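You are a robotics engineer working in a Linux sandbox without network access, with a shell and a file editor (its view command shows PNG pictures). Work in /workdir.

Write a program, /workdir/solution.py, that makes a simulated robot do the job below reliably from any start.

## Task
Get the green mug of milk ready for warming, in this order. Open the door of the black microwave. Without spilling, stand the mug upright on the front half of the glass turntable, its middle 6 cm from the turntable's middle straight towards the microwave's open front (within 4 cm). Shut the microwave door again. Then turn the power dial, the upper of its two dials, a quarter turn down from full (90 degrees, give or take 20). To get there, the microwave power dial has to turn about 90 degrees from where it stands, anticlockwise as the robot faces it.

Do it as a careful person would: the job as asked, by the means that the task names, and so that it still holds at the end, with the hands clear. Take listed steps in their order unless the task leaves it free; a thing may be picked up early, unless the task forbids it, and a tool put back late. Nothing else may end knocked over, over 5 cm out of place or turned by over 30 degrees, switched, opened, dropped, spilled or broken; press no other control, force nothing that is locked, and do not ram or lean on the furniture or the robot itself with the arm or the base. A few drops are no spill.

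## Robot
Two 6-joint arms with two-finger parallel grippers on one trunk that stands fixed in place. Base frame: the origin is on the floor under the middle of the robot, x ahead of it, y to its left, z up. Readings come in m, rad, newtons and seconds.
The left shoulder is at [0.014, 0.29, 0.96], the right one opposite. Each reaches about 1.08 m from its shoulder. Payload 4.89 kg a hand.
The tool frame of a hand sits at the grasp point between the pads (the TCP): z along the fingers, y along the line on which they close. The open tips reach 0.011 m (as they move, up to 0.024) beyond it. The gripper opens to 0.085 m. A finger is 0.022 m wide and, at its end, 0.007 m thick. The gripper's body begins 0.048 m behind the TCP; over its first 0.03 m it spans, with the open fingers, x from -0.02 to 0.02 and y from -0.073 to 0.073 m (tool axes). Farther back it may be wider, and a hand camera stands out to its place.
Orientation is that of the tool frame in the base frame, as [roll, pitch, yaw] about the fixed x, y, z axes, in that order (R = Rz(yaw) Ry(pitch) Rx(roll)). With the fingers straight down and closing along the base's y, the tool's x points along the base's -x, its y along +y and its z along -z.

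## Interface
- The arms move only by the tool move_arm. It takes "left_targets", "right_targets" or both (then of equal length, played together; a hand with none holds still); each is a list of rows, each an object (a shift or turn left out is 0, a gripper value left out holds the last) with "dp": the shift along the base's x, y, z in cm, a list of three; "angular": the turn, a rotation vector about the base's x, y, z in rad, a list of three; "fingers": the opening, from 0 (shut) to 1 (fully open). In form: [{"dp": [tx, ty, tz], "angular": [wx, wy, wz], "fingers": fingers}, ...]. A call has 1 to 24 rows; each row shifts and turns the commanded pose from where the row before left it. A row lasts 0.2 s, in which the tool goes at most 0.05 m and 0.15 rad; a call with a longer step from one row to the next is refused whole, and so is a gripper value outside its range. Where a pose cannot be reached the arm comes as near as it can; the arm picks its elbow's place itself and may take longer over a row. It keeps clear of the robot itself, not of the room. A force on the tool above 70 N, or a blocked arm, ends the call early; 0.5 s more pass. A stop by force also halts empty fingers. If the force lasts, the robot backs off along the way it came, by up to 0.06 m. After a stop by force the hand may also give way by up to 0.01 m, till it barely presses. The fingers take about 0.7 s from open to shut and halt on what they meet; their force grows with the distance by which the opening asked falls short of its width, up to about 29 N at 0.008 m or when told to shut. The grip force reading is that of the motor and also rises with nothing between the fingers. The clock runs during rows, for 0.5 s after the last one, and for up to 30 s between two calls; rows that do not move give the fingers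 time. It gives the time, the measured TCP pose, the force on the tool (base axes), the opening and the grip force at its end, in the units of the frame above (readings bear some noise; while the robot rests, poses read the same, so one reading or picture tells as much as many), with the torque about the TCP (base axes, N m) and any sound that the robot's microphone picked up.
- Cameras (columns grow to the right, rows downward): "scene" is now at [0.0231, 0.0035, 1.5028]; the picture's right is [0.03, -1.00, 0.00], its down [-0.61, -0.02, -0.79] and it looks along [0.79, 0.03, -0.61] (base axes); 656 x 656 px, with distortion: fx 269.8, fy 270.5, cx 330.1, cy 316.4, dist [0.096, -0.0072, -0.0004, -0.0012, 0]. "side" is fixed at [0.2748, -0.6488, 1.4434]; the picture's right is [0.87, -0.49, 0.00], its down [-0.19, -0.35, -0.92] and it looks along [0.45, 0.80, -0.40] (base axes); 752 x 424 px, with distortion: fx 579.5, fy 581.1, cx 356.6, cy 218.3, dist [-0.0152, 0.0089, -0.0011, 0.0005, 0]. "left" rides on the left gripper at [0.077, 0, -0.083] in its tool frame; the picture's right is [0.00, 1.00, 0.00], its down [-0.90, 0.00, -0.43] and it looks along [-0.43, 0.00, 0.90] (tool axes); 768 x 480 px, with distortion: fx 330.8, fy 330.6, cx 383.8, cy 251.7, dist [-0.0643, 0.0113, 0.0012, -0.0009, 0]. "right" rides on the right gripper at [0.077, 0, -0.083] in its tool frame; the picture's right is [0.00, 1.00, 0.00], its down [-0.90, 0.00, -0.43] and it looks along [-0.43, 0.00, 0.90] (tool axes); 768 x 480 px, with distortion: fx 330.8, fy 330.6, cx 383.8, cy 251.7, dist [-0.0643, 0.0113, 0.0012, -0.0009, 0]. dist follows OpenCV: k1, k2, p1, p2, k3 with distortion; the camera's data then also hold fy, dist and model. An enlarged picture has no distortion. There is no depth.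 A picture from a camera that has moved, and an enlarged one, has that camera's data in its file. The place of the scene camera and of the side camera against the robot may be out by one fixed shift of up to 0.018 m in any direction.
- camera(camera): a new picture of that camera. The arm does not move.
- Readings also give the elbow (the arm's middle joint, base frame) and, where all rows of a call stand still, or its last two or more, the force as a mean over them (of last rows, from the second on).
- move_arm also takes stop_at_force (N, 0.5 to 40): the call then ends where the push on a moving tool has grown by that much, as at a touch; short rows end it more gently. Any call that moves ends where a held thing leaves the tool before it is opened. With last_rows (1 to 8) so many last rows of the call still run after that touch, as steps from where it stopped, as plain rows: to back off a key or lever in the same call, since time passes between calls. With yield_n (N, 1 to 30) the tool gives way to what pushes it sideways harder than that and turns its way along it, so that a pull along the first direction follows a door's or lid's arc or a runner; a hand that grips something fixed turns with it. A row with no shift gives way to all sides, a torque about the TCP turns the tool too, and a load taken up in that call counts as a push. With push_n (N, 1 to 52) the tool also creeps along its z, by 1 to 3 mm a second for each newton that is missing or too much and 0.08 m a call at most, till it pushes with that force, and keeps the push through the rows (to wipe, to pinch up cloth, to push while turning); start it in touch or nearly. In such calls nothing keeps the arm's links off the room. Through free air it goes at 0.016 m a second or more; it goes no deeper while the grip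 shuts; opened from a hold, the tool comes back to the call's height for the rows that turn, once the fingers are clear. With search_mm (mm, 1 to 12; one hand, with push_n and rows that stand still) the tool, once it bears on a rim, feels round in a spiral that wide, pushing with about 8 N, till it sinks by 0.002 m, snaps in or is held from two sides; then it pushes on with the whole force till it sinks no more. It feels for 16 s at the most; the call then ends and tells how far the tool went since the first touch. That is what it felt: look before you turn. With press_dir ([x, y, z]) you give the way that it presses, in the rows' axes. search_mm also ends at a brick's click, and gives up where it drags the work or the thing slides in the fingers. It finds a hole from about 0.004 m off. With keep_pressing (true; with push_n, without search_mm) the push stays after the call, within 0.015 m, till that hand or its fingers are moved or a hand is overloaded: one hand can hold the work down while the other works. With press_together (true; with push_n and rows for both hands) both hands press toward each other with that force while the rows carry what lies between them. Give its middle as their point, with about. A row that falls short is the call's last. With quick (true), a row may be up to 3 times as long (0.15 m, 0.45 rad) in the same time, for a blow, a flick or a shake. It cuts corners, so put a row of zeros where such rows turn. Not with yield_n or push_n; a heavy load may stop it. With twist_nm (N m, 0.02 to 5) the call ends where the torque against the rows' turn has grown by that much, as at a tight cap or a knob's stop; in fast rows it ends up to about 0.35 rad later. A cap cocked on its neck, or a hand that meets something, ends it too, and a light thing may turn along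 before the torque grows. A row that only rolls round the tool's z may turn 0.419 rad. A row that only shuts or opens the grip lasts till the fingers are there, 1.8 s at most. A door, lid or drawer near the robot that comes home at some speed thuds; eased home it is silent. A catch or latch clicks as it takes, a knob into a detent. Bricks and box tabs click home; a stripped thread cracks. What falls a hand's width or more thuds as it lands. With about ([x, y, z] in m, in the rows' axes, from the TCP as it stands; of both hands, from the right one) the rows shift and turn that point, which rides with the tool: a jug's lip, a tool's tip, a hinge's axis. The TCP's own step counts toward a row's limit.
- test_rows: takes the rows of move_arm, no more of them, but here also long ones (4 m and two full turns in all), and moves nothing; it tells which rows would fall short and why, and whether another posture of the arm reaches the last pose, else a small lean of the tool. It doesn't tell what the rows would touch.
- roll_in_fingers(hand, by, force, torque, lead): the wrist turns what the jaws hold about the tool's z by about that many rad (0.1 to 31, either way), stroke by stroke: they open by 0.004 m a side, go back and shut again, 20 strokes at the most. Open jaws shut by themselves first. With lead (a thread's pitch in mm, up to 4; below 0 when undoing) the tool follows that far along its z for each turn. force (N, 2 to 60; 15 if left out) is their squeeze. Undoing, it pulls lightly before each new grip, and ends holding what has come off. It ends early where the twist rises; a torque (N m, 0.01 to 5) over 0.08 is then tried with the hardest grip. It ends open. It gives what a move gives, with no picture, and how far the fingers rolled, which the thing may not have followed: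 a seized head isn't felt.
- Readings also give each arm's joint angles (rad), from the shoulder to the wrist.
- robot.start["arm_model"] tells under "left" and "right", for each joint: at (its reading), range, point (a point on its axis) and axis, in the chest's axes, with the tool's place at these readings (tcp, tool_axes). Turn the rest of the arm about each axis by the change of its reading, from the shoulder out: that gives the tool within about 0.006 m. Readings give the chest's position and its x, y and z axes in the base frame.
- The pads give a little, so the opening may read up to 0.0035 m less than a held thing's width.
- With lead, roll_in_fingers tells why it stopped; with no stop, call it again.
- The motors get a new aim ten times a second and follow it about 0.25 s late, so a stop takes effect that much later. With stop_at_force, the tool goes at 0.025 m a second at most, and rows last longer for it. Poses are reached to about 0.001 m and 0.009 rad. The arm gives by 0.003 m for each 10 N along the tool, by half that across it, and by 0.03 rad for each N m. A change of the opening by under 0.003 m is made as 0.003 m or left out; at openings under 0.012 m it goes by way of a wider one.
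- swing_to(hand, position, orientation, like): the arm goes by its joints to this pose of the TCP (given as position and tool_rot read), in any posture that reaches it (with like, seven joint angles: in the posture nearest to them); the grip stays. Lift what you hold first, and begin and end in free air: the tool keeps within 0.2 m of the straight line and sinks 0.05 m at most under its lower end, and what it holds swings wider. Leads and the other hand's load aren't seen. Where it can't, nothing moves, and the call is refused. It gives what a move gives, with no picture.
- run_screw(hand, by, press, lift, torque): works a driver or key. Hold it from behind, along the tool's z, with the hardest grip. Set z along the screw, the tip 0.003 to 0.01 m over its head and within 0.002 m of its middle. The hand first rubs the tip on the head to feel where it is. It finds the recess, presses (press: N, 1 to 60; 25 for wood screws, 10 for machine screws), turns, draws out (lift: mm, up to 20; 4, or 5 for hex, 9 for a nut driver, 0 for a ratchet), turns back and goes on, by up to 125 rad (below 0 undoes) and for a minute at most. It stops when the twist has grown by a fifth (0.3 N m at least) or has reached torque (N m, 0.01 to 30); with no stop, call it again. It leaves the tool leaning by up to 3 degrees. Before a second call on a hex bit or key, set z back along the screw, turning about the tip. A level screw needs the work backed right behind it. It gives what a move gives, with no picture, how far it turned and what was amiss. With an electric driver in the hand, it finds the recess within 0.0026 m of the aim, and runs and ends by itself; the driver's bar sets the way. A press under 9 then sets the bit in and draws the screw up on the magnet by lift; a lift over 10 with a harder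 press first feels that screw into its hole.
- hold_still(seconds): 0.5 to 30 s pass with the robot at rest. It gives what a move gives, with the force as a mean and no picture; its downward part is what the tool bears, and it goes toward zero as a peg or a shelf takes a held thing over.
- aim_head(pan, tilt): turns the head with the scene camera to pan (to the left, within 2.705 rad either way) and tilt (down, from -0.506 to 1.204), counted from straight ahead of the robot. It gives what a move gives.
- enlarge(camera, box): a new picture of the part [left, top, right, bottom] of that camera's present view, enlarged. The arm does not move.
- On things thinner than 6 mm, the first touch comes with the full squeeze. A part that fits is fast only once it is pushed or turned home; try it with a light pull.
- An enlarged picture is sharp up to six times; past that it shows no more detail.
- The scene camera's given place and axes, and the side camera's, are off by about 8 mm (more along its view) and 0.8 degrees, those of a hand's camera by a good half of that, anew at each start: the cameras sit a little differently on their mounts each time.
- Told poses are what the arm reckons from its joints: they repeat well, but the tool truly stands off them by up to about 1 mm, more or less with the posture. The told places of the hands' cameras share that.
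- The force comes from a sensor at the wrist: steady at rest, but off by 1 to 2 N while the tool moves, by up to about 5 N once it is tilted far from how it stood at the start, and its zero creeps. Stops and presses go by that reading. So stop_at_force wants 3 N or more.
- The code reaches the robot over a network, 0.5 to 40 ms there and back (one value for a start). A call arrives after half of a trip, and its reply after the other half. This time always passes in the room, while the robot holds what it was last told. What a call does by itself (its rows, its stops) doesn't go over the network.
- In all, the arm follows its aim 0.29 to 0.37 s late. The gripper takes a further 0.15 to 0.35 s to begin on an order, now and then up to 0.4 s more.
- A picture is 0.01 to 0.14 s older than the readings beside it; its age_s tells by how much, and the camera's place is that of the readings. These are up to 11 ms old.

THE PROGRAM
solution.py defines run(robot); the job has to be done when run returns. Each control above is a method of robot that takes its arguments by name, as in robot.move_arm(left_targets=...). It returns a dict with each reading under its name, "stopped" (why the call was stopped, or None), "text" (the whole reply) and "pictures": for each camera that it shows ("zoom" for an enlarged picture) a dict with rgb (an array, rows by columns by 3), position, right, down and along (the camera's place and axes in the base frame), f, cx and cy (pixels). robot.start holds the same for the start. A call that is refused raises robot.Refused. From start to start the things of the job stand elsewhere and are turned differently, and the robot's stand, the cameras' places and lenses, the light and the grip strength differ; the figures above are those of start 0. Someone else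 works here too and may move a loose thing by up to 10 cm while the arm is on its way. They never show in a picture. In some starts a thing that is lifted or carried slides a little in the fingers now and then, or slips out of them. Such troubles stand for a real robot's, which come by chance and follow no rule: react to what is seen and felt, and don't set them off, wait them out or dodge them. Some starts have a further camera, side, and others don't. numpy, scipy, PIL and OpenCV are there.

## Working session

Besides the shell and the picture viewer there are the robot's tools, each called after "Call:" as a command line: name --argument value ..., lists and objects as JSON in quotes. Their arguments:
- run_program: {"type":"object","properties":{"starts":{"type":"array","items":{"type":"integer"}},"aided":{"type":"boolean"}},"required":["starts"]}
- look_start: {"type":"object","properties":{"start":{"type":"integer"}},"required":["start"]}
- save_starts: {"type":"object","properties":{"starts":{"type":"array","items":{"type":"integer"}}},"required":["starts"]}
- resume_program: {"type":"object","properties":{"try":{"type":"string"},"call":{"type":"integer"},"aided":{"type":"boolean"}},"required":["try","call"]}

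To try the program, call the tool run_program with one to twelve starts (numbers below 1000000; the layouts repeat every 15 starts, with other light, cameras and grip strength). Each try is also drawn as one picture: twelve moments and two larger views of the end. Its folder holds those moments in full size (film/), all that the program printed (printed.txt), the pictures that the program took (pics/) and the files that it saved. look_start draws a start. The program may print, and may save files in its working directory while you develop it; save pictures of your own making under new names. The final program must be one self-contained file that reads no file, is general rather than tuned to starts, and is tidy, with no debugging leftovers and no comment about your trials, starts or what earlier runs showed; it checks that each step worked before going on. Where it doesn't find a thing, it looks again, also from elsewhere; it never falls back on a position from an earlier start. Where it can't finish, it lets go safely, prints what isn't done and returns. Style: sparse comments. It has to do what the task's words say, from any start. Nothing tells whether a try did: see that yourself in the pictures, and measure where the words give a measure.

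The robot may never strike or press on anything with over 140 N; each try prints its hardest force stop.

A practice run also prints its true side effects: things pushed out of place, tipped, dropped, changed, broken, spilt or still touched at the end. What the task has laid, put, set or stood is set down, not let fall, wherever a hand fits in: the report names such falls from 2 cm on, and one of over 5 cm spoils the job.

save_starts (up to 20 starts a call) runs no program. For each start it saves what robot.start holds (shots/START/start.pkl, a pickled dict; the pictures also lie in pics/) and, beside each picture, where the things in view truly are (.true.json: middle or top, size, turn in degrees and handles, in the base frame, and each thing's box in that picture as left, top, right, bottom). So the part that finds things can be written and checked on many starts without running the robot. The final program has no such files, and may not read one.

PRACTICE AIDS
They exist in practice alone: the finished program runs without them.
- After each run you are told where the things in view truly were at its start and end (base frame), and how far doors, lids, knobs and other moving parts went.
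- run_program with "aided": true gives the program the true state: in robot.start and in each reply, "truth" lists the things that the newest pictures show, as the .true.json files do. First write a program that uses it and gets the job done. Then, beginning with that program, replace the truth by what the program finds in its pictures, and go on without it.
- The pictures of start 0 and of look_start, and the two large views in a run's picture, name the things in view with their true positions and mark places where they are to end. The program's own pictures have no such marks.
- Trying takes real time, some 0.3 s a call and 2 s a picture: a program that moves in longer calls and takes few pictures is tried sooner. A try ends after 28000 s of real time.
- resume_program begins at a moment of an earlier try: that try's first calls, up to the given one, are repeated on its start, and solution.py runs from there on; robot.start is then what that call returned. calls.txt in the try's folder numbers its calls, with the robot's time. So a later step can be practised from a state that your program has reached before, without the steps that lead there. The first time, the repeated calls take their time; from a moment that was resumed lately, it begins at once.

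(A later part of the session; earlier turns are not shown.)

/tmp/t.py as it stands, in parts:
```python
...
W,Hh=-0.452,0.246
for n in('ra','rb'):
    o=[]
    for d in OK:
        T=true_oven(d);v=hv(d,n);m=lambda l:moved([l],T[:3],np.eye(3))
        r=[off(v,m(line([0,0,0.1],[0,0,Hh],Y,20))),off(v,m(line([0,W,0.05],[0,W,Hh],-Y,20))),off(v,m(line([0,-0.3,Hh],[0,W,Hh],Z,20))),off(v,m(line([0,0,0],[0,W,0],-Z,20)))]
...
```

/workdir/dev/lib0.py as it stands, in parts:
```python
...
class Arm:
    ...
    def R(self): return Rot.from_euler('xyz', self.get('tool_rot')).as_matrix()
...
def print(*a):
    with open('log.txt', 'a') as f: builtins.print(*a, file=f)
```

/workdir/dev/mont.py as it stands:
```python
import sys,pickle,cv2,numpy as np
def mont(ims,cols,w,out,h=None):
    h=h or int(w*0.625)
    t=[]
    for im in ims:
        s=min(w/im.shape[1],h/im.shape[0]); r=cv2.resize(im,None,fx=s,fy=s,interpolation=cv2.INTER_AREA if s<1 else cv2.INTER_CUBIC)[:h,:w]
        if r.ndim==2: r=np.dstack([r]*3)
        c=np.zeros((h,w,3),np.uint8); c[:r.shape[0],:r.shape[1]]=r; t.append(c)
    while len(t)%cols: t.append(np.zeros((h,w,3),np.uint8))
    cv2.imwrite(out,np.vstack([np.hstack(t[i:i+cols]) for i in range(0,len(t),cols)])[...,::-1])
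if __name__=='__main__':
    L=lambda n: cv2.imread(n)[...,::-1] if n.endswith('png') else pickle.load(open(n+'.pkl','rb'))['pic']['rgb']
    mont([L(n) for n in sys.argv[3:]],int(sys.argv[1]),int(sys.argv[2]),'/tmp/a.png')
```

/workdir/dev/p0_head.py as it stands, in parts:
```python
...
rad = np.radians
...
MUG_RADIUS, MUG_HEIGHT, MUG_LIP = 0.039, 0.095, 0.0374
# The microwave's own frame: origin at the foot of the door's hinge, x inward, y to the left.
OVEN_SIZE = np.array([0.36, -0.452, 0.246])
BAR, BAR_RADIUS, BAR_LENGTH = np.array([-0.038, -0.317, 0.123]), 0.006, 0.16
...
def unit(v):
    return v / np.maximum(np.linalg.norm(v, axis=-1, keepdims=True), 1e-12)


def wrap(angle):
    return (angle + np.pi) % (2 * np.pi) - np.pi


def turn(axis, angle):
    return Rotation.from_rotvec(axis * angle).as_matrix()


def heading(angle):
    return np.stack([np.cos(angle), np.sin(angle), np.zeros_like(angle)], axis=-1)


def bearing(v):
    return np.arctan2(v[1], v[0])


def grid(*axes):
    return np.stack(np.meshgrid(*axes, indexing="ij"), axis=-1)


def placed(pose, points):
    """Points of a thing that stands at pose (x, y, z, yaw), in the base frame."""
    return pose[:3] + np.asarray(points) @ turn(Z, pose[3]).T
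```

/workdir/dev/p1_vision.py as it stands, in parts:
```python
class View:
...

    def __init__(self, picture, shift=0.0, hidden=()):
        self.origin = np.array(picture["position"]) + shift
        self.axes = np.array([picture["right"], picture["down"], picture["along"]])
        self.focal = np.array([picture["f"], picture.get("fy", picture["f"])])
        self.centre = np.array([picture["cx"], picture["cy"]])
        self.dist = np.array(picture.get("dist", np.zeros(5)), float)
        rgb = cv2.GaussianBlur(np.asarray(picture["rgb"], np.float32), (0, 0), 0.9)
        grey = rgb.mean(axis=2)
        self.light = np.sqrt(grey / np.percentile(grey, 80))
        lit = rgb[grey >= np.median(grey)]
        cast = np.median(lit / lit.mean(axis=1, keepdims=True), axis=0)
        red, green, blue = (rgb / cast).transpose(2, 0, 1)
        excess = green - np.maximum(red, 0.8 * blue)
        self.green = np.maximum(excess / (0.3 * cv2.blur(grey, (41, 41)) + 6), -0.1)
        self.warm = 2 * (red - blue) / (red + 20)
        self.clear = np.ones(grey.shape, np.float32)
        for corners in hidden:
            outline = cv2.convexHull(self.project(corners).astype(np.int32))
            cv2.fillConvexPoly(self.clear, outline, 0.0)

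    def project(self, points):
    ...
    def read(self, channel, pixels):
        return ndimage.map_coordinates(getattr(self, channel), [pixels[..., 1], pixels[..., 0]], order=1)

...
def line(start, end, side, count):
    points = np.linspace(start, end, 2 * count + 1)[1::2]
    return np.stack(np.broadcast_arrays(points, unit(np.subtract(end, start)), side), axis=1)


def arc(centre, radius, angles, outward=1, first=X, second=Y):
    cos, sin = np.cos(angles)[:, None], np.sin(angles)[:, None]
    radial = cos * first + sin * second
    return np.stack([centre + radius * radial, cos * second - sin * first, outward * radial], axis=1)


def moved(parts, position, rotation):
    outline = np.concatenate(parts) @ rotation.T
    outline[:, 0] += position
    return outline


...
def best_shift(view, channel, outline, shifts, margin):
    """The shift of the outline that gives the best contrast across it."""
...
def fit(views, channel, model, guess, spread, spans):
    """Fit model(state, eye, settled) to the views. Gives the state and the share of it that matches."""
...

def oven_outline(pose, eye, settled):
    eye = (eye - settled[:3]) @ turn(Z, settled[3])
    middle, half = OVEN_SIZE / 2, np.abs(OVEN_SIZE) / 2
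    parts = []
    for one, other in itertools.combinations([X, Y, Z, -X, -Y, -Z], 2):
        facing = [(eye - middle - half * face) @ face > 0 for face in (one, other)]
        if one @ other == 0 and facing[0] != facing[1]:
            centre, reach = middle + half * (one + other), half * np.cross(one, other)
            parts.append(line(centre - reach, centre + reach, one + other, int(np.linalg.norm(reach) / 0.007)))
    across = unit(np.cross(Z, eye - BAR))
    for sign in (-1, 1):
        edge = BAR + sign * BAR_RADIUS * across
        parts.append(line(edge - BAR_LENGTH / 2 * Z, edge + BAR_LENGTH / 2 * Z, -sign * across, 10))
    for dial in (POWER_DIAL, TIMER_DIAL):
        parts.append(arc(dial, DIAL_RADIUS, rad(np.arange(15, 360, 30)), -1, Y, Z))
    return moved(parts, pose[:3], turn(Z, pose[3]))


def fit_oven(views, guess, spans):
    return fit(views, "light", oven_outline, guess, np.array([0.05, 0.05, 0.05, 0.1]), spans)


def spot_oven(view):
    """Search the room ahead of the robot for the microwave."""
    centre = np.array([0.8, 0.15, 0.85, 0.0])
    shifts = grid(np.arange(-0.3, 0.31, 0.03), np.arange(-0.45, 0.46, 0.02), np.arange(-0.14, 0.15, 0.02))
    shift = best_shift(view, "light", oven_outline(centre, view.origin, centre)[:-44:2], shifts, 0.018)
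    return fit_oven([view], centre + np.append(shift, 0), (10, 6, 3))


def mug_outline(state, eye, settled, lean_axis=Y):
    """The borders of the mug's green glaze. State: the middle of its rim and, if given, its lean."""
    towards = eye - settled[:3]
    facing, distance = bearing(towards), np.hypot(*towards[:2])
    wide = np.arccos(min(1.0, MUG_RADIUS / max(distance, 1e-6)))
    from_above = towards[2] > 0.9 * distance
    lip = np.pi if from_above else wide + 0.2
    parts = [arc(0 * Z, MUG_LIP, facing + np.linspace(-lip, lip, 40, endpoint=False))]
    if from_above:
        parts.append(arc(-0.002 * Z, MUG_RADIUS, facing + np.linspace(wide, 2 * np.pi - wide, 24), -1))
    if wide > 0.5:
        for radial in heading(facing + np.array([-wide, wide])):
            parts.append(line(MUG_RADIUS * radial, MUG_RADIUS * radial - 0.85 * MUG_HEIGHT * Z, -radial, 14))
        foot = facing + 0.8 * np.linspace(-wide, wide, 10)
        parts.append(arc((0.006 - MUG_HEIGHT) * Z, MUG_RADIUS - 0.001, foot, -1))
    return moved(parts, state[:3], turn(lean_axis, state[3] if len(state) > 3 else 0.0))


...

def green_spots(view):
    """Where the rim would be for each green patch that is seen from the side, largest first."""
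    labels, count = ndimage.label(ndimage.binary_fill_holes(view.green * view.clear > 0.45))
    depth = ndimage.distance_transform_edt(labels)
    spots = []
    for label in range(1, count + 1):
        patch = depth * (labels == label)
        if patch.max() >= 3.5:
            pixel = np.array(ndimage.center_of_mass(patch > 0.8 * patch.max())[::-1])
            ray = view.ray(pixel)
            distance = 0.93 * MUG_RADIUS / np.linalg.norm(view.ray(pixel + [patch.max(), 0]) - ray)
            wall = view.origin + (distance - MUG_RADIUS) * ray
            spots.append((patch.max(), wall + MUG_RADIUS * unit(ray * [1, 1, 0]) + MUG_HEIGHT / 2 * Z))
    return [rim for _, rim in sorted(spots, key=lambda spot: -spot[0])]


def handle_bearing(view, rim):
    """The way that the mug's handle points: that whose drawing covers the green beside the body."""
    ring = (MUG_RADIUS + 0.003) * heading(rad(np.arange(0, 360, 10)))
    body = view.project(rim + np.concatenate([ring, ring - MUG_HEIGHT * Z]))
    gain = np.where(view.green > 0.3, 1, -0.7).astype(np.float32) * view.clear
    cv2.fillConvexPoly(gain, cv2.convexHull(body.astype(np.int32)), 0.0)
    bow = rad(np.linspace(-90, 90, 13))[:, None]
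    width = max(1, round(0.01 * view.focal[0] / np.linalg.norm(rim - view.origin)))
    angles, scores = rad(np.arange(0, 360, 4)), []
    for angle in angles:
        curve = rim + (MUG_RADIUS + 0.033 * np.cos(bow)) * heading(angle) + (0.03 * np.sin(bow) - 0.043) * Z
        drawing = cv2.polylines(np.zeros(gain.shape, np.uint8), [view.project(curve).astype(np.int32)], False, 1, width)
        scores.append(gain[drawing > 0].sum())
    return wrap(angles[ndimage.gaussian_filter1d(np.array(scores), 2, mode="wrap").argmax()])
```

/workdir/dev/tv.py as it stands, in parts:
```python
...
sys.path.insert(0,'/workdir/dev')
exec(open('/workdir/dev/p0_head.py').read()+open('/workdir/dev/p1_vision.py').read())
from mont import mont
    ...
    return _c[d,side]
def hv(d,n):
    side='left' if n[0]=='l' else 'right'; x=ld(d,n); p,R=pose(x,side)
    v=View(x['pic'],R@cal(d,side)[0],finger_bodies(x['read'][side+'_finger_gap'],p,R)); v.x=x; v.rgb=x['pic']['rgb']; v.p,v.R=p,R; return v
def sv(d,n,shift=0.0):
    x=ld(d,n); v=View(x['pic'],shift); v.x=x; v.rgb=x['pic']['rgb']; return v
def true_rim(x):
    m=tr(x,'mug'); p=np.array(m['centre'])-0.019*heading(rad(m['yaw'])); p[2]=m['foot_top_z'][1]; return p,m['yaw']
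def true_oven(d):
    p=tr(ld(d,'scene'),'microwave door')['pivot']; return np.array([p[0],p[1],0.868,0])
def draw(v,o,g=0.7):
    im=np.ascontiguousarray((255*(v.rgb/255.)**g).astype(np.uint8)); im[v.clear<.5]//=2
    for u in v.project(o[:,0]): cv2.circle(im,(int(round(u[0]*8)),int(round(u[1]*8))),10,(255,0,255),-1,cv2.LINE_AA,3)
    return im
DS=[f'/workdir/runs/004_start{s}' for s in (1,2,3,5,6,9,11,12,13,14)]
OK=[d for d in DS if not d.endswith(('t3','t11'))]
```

View /tmp/a.png

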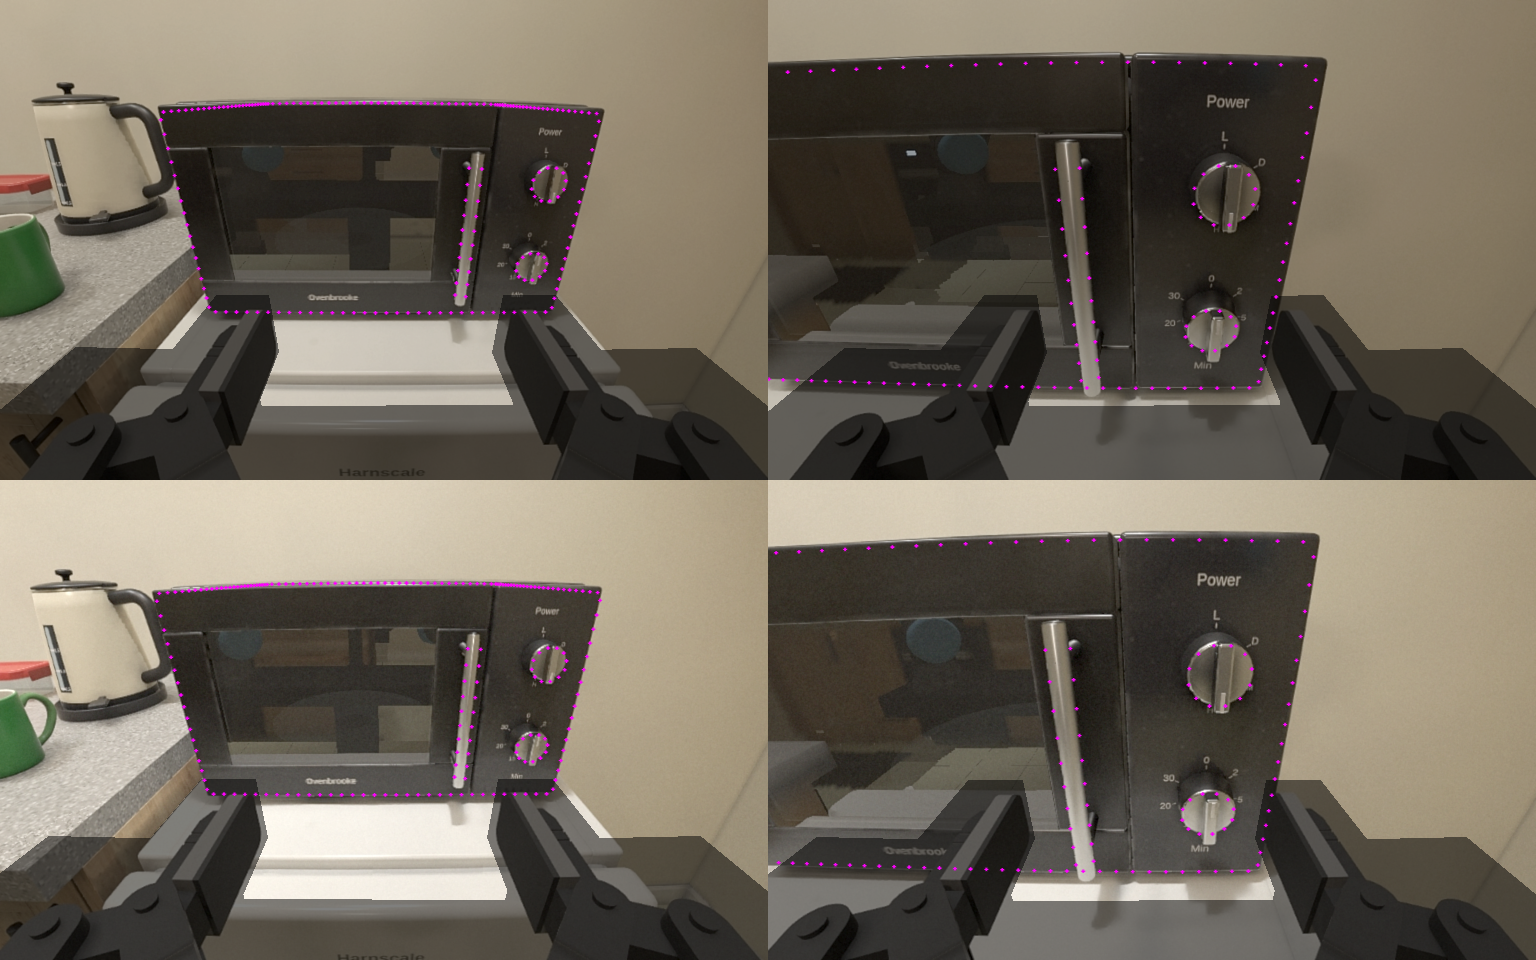

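```bash
cd /workdir/dev; python3 - <<'E'
s=open('/tmp/t.py').read()
s=s.replace("o=[]\nfor d in OK:","o=[]\nfor d in OK[1:]:").replace("for n in('ra','rb'):","for n in():")
open('/tmp/t.py','w').write(s)
E
rm /tmp/a.png; python3 /tmp/t.py
```

```text
dial [ 2.6 -0.7  0.3 19. ] [0.9 0.6 0.5 0.1]
```

View /tmp/a.png

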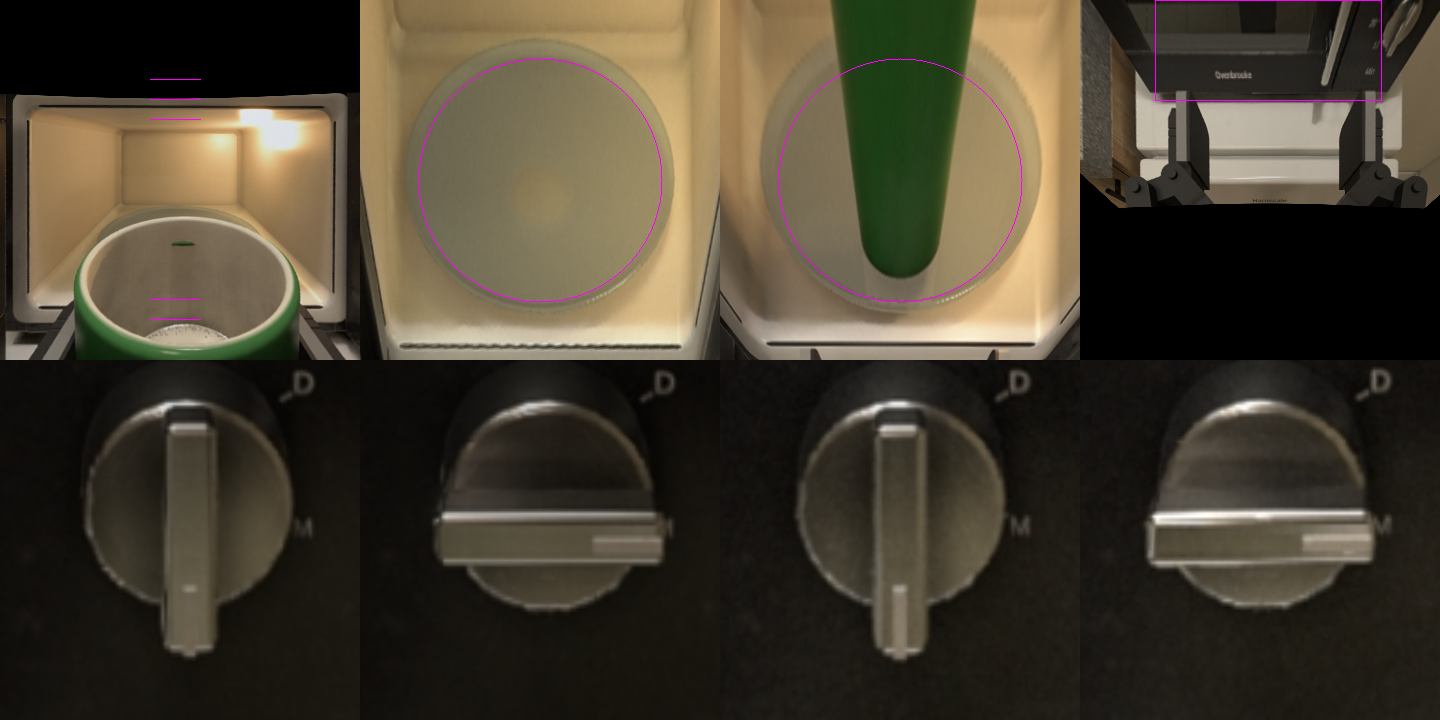

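```bash
cd /workdir/dev; python3 - <<'E'
s=open('p0_head.py').read()
old=s[s.index('OVEN_SIZE ='):s.index('PAD_TIP')]
s=s.replace(old,'''OVEN_SIZE, OVEN_FEET = np.array([0.36, -0.455, 0.26]), 0.008
BAR, BAR_RADIUS, BAR_LENGTH = np.array([-0.038, -0.317, 0.133]), 0.006, 0.16
POWER_DIAL, TIMER_DIAL = np.array([-0.0185, -0.4015, 0.186]), np.array([-0.0185, -0.4015, 0.089])
DIAL_RADIUS, RIB_HEIGHT = 0.019, 0.011
PLATE, PLATE_RADIUS, PLATE_LIP = np.array([0.18, -0.18, 0.044]), 0.134, 0.004
CEILING = 0.232

''')
open('p0_head.py','w').write(s)
s=open('p1_vision.py').read()
s=s.replace('def __init__(self, picture, shift=0.0, hidden=()):','def __init__(self, picture, shift=0.0, hidden=(), cast=None):')
s=s.replace('''        cast = np.median(lit / lit.mean(axis=1, keepdims=True), axis=0)
        red, green, blue = (rgb / cast).transpose(2, 0, 1)''','''        self.cast = np.median(lit / lit.mean(axis=1, keepdims=True), axis=0) if cast is None else cast
        red, green, blue = (rgb / self.cast).transpose(2, 0, 1)''')
s=s.replace('''def handle_bearing(view, rim):
    """The way that the mug's handle points: that whose drawing covers the green beside the body."""
    ring = (MUG_RADIUS + 0.003) * heading(rad(np.arange(0, 360, 10)))
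    body = view.project(rim + np.concatenate([ring, ring - MUG_HEIGHT * Z]))
''','''def mug_patch(view, rim, margin):
    ring = (MUG_RADIUS + margin) * heading(rad(np.arange(0, 360, 10)))
    return cv2.convexHull(view.project(rim + np.concatenate([ring, ring - MUG_HEIGHT * Z])).astype(np.int32))


def handle_bearing(view, rim):
    """The way that the mug's handle points: that whose drawing covers the green beside the body."""
''').replace("cv2.convexHull(body.astype(np.int32)), 0.0)","mug_patch(view, rim, 0.003), 0.0)")
s+='''
def free_places(view, rim):
    """Places of the rim, close by, at which the mug stands well inside the bare, speckled counter."""
    grain = np.abs(view.light - cv2.GaussianBlur(view.light, (0, 0), 2.5)) / (view.light + 0.1)
    grain = cv2.medianBlur(np.clip(4000 * grain, 0, 255).astype(np.uint8), 15)
    view.grain = cv2.GaussianBlur(grain.astype(np.float32), (0, 0), 3)
    circle = heading(rad(np.arange(0, 360, 15)))
    around = view.project(rim - MUG_HEIGHT * Z + np.concatenate([r * circle for r in (0.06, 0.08, 0.1)]))
    bare = (view.grain > 0.55 * np.percentile(view.read("grain", around), 60)).astype(np.uint8)
    bare |= cv2.dilate((view.green > 0.3).astype(np.uint8), np.ones((17, 17)))
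    cv2.fillConvexPoly(bare, mug_patch(view, rim, 0.008), 1)
    view.bare = cv2.morphologyEx(bare, cv2.MORPH_CLOSE, np.ones((7, 7))) * view.clear
    steps = np.arange(-0.3, 0.301, 0.005)
    places = (rim + grid(steps, steps, [0.0])).reshape(-1, 3)
    disc = np.concatenate([r * circle for r in (0.02, 0.04, 0.062)]) - MUG_HEIGHT * Z
    return places[view.read("bare", view.project(places[:, None] + disc)).mean(axis=1) > 0.98]


def fit_plate(view, oven, spans):
    """The middle of the turntable's top."""
    top = placed(oven, PLATE)

    def model(middle, *_):
        return arc(np.append(middle, top[2] + PLATE_LIP), PLATE_RADIUS, rad(np.arange(0, 360, 5)))

    middle, match = fit([view], "warm", model, top[:2], np.full(2, 0.02), spans)
    return np.append(middle, top[2]), match


def fit_dial(view, oven):
    """The middle of the power dial's face."""
    def model(middle, *_):
        return arc(middle, DIAL_RADIUS, rad(np.arange(0, 360, 8)), -1, heading(oven[3] + np.pi / 2), Z)

    return fit([view], "light", model, placed(oven, POWER_DIAL), np.array([0.001, 0.01, 0.01]), (12, 6, 3))


def rib_angle(view, face, yaw):
    """How far the dial's rib lies anticlockwise from upright, modulo half a turn."""
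    steps = np.linspace(0.02, -0.02, 101)
    local = grid([-RIB_HEIGHT], steps, steps)[0]
    patch = view.read("light", view.project(face + local @ turn(Z, yaw).T))
    right, down = np.gradient(patch)
    inner = np.hypot(local[..., 1], local[..., 2]) < 0.011
    return -np.angle(np.sum((right + 1j * down)[inner] ** 2)) / 2


def fit_bar(view, guess, across):
    """The door's bar near the guess, sought along the direction across."""
    def model(shift, eye, _):
        centre = guess + shift[0] * across
        side = unit(np.cross(Z, eye - centre))
        half = 0.45 * BAR_LENGTH * Z
        return np.concatenate([line(centre + s * BAR_RADIUS * side - half, centre + s * BAR_RADIUS * side + half,
                                    -s * side, 20) for s in (-1, 1)])

    shift, match = fit([view], "light", model, [0.0], np.array([0.02]), (16, 8, 4))
    return guess + shift[0] * across, match

'''
open('p1_vision.py','w').write(s)
s=open('tv.py').read()
s=s.replace("0.868","0.858").replace("def hv(d,n):","def hv(d,n,cast=None):").replace("p,R)); v.x=x","p,R),cast); v.x=x")
open('tv.py','w').write(s)
E
cat > /tmp/t.py <<'E'
exec(open('/workdir/dev/tv.py').read())
ims=[];K=np.array([1e3,1e3,1e3,57.3])
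for d in DS:
    T=true_oven(d);v=hv(d,'lh');r,y=true_rim(v.x);P=free_places(v,r);b=P[np.linalg.norm(P[:,:2]-[0.06,-0.42],axis=1).argmin()]
    im=v.rgb.copy();im[v.bare<.5]//=3;ims.append(im)
    print(d[-7:],'spot',(b-T[:3])[:2]*1e3,end=' ')
    oz,q=fit_oven([sv(d,'scenez')],T,(30,16,8,4,3)); sh=placed(T,PLATE)-placed(oz,PLATE)
    if d in OK:
        p,q=fit_plate(sv(d,'s1z',sh),T,(12,6,3)); print('plate',(p-placed(T,PLATE))[:2]*1e3,'%.2f'%q,'shut %.2f'%fit_plate(sv(d,'scenez',sh),T,(12,6,3))[1],end=' ')
        o3,s3=fit_oven([hv(d,'ra'),hv(d,'rb')],oz,(40,20,10,5,3)); print('oven',(o3-T)*K,'%.2f'%s3,end=' ')
        p,q=fit_bar(hv(d,'l3'),placed(T,BAR),heading(rad(65))); print('bar',(p-placed(T,BAR))[1].round(4)*1e3,q,end=' ')
    if d in OK[1:]:
        p,q=fit_plate(hv(d,'r6'),T,(12,6,3)); print('plate',(p-placed(T,PLATE))[:2]*1e3,'%.2f'%q,end=' ')
        for n in('r7','r9'):
            v=hv(d,n);p,q=fit_dial(v,o3);print(n,(p-placed(T,POWER_DIAL))*1e3,'%.2f'%q,'%.0f'%np.degrees(rib_angle(v,p,0)),end=' ')
    print()
for n in('r1','r2','r3','r4','r5'):
    print(n,end=' ')
    for d in OK:
        v=hv(d,n,hv(d,'r0').cast);T,y=true_rim(v.x);ax=-v.R[:,1]
        s,q=fit([v],'green',lambda s,e,t:mug_outline(s,e,t,ax),[*T,0],np.array([.01,.01,.03,.3]),(14,8,4,3));print(((s-[*T,0])*K)[[0,2,3]],'%.2f'%q,end=' ')
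        if d in OK[:1] or d in OK[5:6]: ims.append(draw(v,mug_outline(s,v.origin,s,ax))[150:,150:650])
    print()
mont(ims,5,380,'/tmp/a.png')
E
python3 /tmp/t.py
```

```text
_start1 spot [-75.7 131.8] plate [-5.4 -1.1] 0.96 shut 0.58 oven [ 1.4 -0.3 -1.8 -0.2] 0.72 bar -0.5 0.675 
_start2 spot [-121.4  133.9] plate [-1.6  1.1] 1.00 shut 0.47 oven [-1.3  0.8 -1.3  0.3] 0.69 bar -0.0 0.825 plate [-5.3 -0.7] 0.62 r7 [ 0.4  0.6 -0.3] 0.93 -1 r9 [ 0.3  0.4 -0.1] 0.87 -89 
_start3 spot [-148.1  114. ] 
_start5 spot [-132.7  104. ] plate [1. 1.] 1.00 shut 0.53 oven [-0.1  0.2 -0.2  0.2] 0.71 bar -1.6 0.75 plate [0.6 0.7] 0.85 r7 [0.6 0.1 0.3] 0.93 -0 r9 [ 0.8 -0.1  0.5] 0.89 89 
_start6 spot [-146.1   90.1] plate [-0.4  1.1] 0.99 shut 0.32 oven [-1.5 -1.   0.1  0.1] 0.75 bar -1.7 0.85 plate [-0.3  0. ] 0.75 r7 [ 0.1 -1.1  0.2] 0.91 -1 r9 [-0.7 -1.3  0.3] 0.89 90 
_start9 spot [-80. 133.] plate [-3.3 -0.3] 0.94 shut 0.51 oven [ 0.3 -0.1 -2.8 -0.2] 0.67 bar -1.5 0.7 plate [-7.9 -4.3] 0.69 r7 [-0.8  0.3 -0.6] 0.93 -2 r9 [-1.  -0.3 -0.9] 0.87 89 
start11 spot [-72.5 130.3] 
start12 spot [-138.6  116.7] plate [-2.3  0.3] 1.00 shut 0.54 oven [ 0.9 -1.4 -1.3 -0.3] 0.72 bar 0.6 0.85 plate [-3.1 -2.9] 0.64 r7 [-0.2 -0.6  1.1] 0.93 -1 r9 [-0.7 -0.9  0.8] 0.87 90 
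start13 spot [-99.7 125.6] plate [-4.1 -0.8] 0.99 shut 0.56 oven [ 0.3  0.2 -0.5  0.1] 0.76 bar -0.4 0.925 plate [-0.6  0.1] 0.82 r7 [-0.4  0.5  1.2] 0.93 -1 r9 [-0.4  0.3  1.1] 0.87 89 
start14 spot [-129.6  141.2] plate [-2.  -0.8] 0.96 shut 0.47 oven [ 3.9 -2.  -1.8 -0.5] 0.72 bar 0.7 0.9 plate [-2.4 -3.4] 0.71 r7 [ 0.2 -0.7  0.2] 0.93 -1 r9 [ 0.2 -0.9  0.2] 0.87 90 
r1 [-0.4  2.   1.8] 0.72 [-0.8  1.2  2.3] 0.76 [0.8 2.4 0.3] 0.88 [-0.7  1.8  0.5] 0.84 [-0.8  1.5  1. ] 0.64 [0.6 2.8 0.8] 1.00 [-1.   1.   2.4] 0.68 [-0.3  1.2  1.8] 0.92 
r2 [ 0.6 -1.3  3.4] 0.60 [-0.4  2.4 -0. ] 0.76 [ 0.6  2.3 -0.4] 0.84 [-1.1  1.6  0.1] 0.84 [ 0.2  2.4 -0.7] 0.68 [0.1 1.9 0.6] 1.00 [-1.6  2.3 -3.6] 0.68 [-0.7  1.5 -0.2] 0.68 
r3 [-0.2  2.3 -0.4] 0.48 [-0.4  1.3  1.7] 0.76 [-0.7 -0.2 -0.1] 0.64 [-0.7  0.2  0.2] 0.64 [-0.2  1.4  0.5] 0.64 [-0.1  2.2  1.1] 1.00 [-0.2 -2.6  2.4] 0.76 [ 0.8 -1.3  3.1] 0.48 
r4 [0. 0. 0.] 0.00 [-0.7  3.  -0.6] 0.68 [-0.5  0.8 -0.8] 0.68 [-1.3  1.1 -1.1] 0.68 [0.3 0.1 1.7] 0.60 [0.1 3.3 0.6] 0.88 [-0.9 -0.   0.8] 0.76 [ 0.2  1.7 -0.1] 0.40 
r5 [27.5 -5.1 36. ] 0.23 [ 7.9 -3.7  4.1] 0.81 [ 4.7 -0.6  2.1] 0.83 [ 3.  -0.5  1.6] 0.81 [ 4.6 -2.8  2.6] 0.78 [ 5.9 -1.1  2.7] 0.83 [ 5.8 -1.4  2.3] 0.83 [ 5.5 -1.8  1.9] 0.85 
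```

View /tmp/a.png

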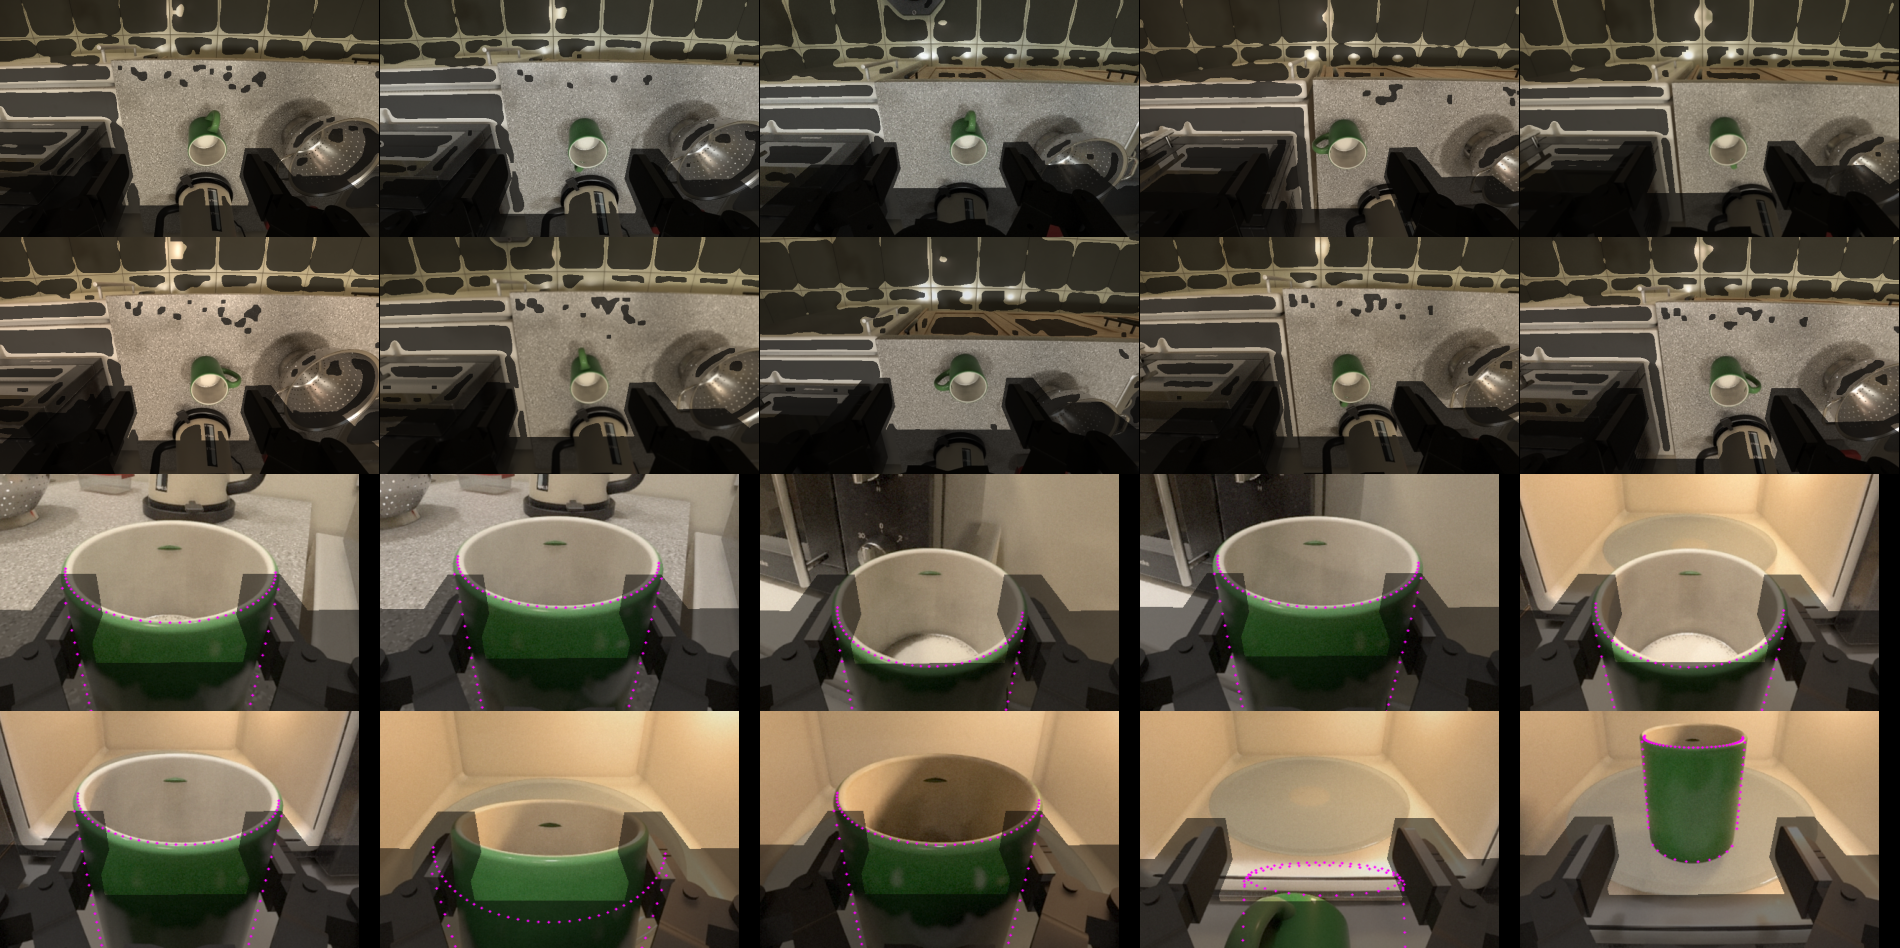

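```bash
cd /workdir/dev; python3 - <<'E'
s=open('p1_vision.py').read()
old=s[s.index('def free_places'):s.index('def fit_plate')]
s=s.replace(old,'''def counter_corner(view, rim, yaw):
    """The front right corner of the speckled top under the mug, and how clearly it stands out."""
    xs, ys = np.arange(0.04, -0.42, -0.0015), np.arange(0.1, -0.46, -0.0015)
    local = grid(xs, ys, [-MUG_HEIGHT])[:, :, 0]
    points = placed(np.append(rim, yaw), local)
    pixels = view.project(points)
    # The mixed derivative answers to speckle but not to edges and joints that run with the room.
    speckle = np.abs(ndimage.gaussian_filter(view.read("light", pixels), 1.0, order=(1, 1)))
    usable = ndimage.minimum_filter((view.read("clear", pixels) > 0.99) & (view.read("green", pixels) < 0.3), 9)
    from_mug = np.hypot(local[..., 0], local[..., 1])
    typical = np.percentile(speckle[usable & (from_mug < 0.11) & (local[..., 0] > -0.07)], 65)
    gain = (np.minimum(speckle / typical, 1) - 0.5) * usable
    row, column = np.unravel_index(gain.cumsum(axis=0).cumsum(axis=1).argmax(), gain.shape)
    if min(row, column) < 20 or row > len(xs) - 25 or column > len(ys) - 25:
        return points[row, column], 0.0
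    beyond = max(gain[row + 3:row + 25, :column].mean(), gain[:row, column + 3:column + 25].mean())
    return points[row, column], min(gain[:row, :column].mean(), -beyond)


''')
old=s[s.index('def fit_bar'):]
s=s.replace(old,'''def door_pose(oven, angle):
    return oven - [0, 0, 0, angle]


def fit_door(view, oven, angles):
    """By which of these angles the door stands open, judged by its bar."""
    def model(state, eye, _=None):
        return bar_outline(placed(door_pose(oven, state[0]), BAR), eye)

    outline = model([np.median(angles)], view.origin)
    shifts = np.array([placed(door_pose(oven, angle), BAR) for angle in angles]) - outline[:, 0].mean(axis=0)
    shift = best_shift(view, "light", outline, shifts, 0.004)
    guess = angles[np.linalg.norm(shifts - shift, axis=1).argmin()]
    state, match = fit([view], "light", model, [guess], np.array([0.05]), (6, 3))
    return state[0], match

''')
old=s[s.index('    across = unit(np.cross(Z, eye - BAR))'):s.index('    for dial in (POWER')]
s=s.replace(old,"    parts.append(bar_outline(BAR, eye))\n")
s=s.replace('def oven_outline(','''def bar_outline(middle, eye):
    across, half = unit(np.cross(Z, eye - middle)), BAR_LENGTH / 2 * Z
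    return np.concatenate([line(middle + BAR_RADIUS * side - half, middle + BAR_RADIUS * side + half, -side, 20)
                           for side in (across, -across)])


def oven_outline(''').replace("[:-44:2]","[::2]")
old=s[s.index('def mug_outline'):s.index('def green_spots')]
s=s.replace(old,'''def mug_outline(rim, eye, settled):
    """The borders of the mug's green glaze, given the middle of its rim."""
    towards = eye - settled
    facing, distance = bearing(towards), np.hypot(*towards[:2])
    wide = np.arccos(min(1.0, MUG_RADIUS / max(distance, 1e-6)))
    from_above = towards[2] > 0.9 * distance
    lip = np.pi if from_above else wide + 0.2
    parts = [arc(rim, MUG_LIP, facing + np.linspace(-lip, lip, 40))]
    if from_above:
        parts.append(arc(rim - 0.002 * Z, MUG_RADIUS, facing + np.linspace(wide, 2 * np.pi - wide, 24), -1))
    if wide > 0.5:
        for radial in heading(facing + np.array([-wide, wide])):
            top = rim + MUG_RADIUS * radial
            parts.append(line(top, top - 0.85 * MUG_HEIGHT * Z, -radial, 14))
        foot = facing + 0.8 * np.linspace(-wide, wide, 10)
        parts.append(arc(rim + (0.006 - MUG_HEIGHT) * Z, MUG_RADIUS - 0.001, foot, -1))
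    return np.concatenate(parts)


def fit_mug(view, rim, radius=0.0):
    """The middle of the standing mug's rim, sought within the radius round a guess."""
    if radius:
        steps = np.arange(-radius, radius, 0.004)
        rim = rim + best_shift(view, "green", mug_outline(rim, view.origin, rim), grid(steps, steps, [0.0]), 0.003)
    return fit([view], "green", mug_outline, rim, np.full(3, 0.03), (14, 8, 4, 3))


def fit_held_mug(view, position, rotation):
    """The rim's middle of the mug between the fingers, its lean about their line, and the match."""
    angles = bearing(view.origin - position) + rad(np.linspace(-95, 95, 50))

    def model(state, *_):
        return moved([arc(0 * Z, MUG_LIP, angles)], state[:3], turn(rotation[:, 1], state[3]))

    guess = np.append(position, 0.0)
    guess[:3] += best_shift(view, "green", model(guess), np.arange(-0.015, 0.056, 0.001)[:, None] * Z, 0.0015)
    state, match = fit([view], "green", model, guess, np.array([0.002, 0.002, 0.03, 0.05]), (24, 14, 8, 4))
    return state[:3], state[3], match


''')
old=s[s.index('def mug_patch'):s.index('def handle_bearing')]
s=s.replace(old,'').replace('''    gain = np.where(view.green''','''    ring = (MUG_RADIUS + 0.003) * heading(rad(np.arange(0, 360, 10)))
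    body = view.project(rim + np.concatenate([ring, ring - MUG_HEIGHT * Z]))
    gain = np.where(view.green''').replace("mug_patch(view, rim, 0.003), 0.0)","cv2.convexHull(body.astype(np.int32)), 0.0)")
open('p1_vision.py','w').write(s)
E
cat > /tmp/t.py <<'E'
exec(open('/workdir/dev/tv.py').read())
for d in DS:
    T=true_oven(d);v=hv(d,'lh');r,y=true_rim(v.x);b,q=counter_corner(v,r,0.005)
    print(d[-7:],'corner',(b-T[:3])[:2]*1e3,'%.2f'%q,end=' ')
    for n in ['l1']+(['r1','r2','r3','r4'] if d in OK else []):
        v=hv(d,n,hv(d,'c'+n[0]).cast);v.clear[:]=1;r,y=true_rim(v.x);p,l,q=fit_held_mug(v,v.p,v.R);print(n,(p-r)[[0,2]]*1e3,'%.0f %.2f'%(np.degrees(l),q),end=' ')
    if d in OK[1:]:
        for n in('l3','r7'): a,q=fit_door(hv(d,n),T,rad(np.arange(-1,10,0.25)));print(n,'%.1f %.2f'%(np.degrees(a),q),end=' ')
    print()
for n in('lh','l0','l2','r0','r5','r6'):
    o=[]
    for d in (DS if n[0]=='l' else OK[1:]):
        v=hv(d,n,hv(d,'c'+n[0]).cast)
        T,y=true_rim(v.x); r,s=fit_mug(v,T+[0.012,-0.012,0.005],0.13 if n=='lh' else 0.03); f=unit(v.axes[2]*[1,1,0]); e=(r-T)*1e3; o.append([e@f,e@np.cross(Z,f),e[2],s*100,np.degrees(wrap(handle_bearing(v,r)-rad(y)))])
    print('  ',n,np.mean(o,0),np.std(o,0),np.min(o,0)[3].round())
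E
python3 /tmp/t.py
```

```text
_start1 corner [-170.7   66.9] 0.13 l1 [-3.3  0.4] 2 0.94 r1 [-0.1  2. ] -1 1.00 r2 [0.  1.3] -1 1.00 r3 [-0.5  1.8] -1 1.00 r4 [15.2 -7.5] -16 0.74 
_start2 corner [-168.9   67.6] 0.13 l1 [-1.5  1.1] 1 1.00 r1 [-0.6  1.9] -1 0.98 r2 [-0.4  2. ] -1 1.00 r3 [-0.1  1. ] -2 0.86 r4 [0.1 1.1] -1 0.72 l3 0.0 0.82 r7 0.2 0.48 
_start3 corner [-192.    67.2] 0.04 l1 [-3.4 -0.1] 3 0.90 
_start5 corner [-166.3   63.3] 0.10 l1 [-1.8 -0.1] 0 1.00 r1 [0.8 2.1] -1 1.00 r2 [0.6 1.8] -0 1.00 r3 [-1.1  0.5] 0 0.98 r4 [-0.4  0.6] 1 0.82 l3 0.9 0.82 r7 -0.1 0.56 
_start6 corner [-167.4   59. ] 0.01 l1 [-0.6  0.4] 0 0.96 r1 [-0.7  1.8] -1 1.00 r2 [-1.   1.3] -0 1.00 r3 [-1.5  1. ] -0 1.00 r4 [-1.8  1.3] 1 0.88 l3 0.9 0.75 r7 -0.2 0.56 
_start9 corner [-167.4   68.1] 0.12 l1 [-2.3  0.8] 2 0.88 r1 [-0.5  1. ] -1 1.00 r2 [0.3 1. ] -1 1.00 r3 [-0.2  0.8] -1 0.96 r4 [-0.   0.7] -1 0.72 l3 0.9 0.70 r7 0.1 0.48 
start11 corner [-169.6   67.8] 0.13 l1 [-3.6  0.6] 2 0.98 
start12 corner [-166.5   68.8] 0.03 l1 [-0.9  1.1] 1 0.98 r1 [0.6 2.4] -2 1.00 r2 [0.1 1.5] -1 1.00 r3 [-0.1  1.8] -2 0.98 r4 [-0.   3.2] -1 0.66 l3 -0.4 0.88 r7 -0.3 0.60 
start13 corner [-171.4   64.2] 0.12 l1 [-0.5  0.6] 1 0.96 r1 [-1.1  2.6] -1 0.98 r2 [-1.2  0.3] 1 1.00 r3 [-1.6  0.6] -0 0.98 r4 [-1.8  2.3] 1 0.82 l3 0.2 0.90 r7 0.3 0.52 
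start14 corner [-169.4   68.9] 0.11 l1 [-1.4  0.1] 0 0.96 r1 [-0.1  1.6] -1 1.00 r2 [-0.5  1. ] -0 1.00 r3 [0.  1.1] -1 1.00 r4 [-0.1  2.3] 0 1.00 l3 -0.5 0.90 r7 -0.3 0.56 
   lh [ 1.7 -0.3 -5.6 71.7  0.1] [1.9 1.6 1.1 2.2 3. ] 68.0
   l0 [-1.6 -0.   1.2 66.5  0.9] [1.2 0.9 0.6 5.5 4.1] 57.0
   l2 [-1.5 -0.5  1.2 68.9 -0.1] [0.9 1.2 1.1 3.2 3.6] 64.0
   r0 [ 2.4 -0.5  1.2 85.  -9. ] [1.2 0.8 0.7 4.7 1.6] 78.0
   r5 [ 2.5 -0.6  0.7 79.7  0.4] [0.9 0.6 0.7 5.  1. ] 73.0
   r6 [ 8.  -0.9  0.2 82.4  0.4] [1.1 0.9 1.3 2.  1. ] 79.0
```

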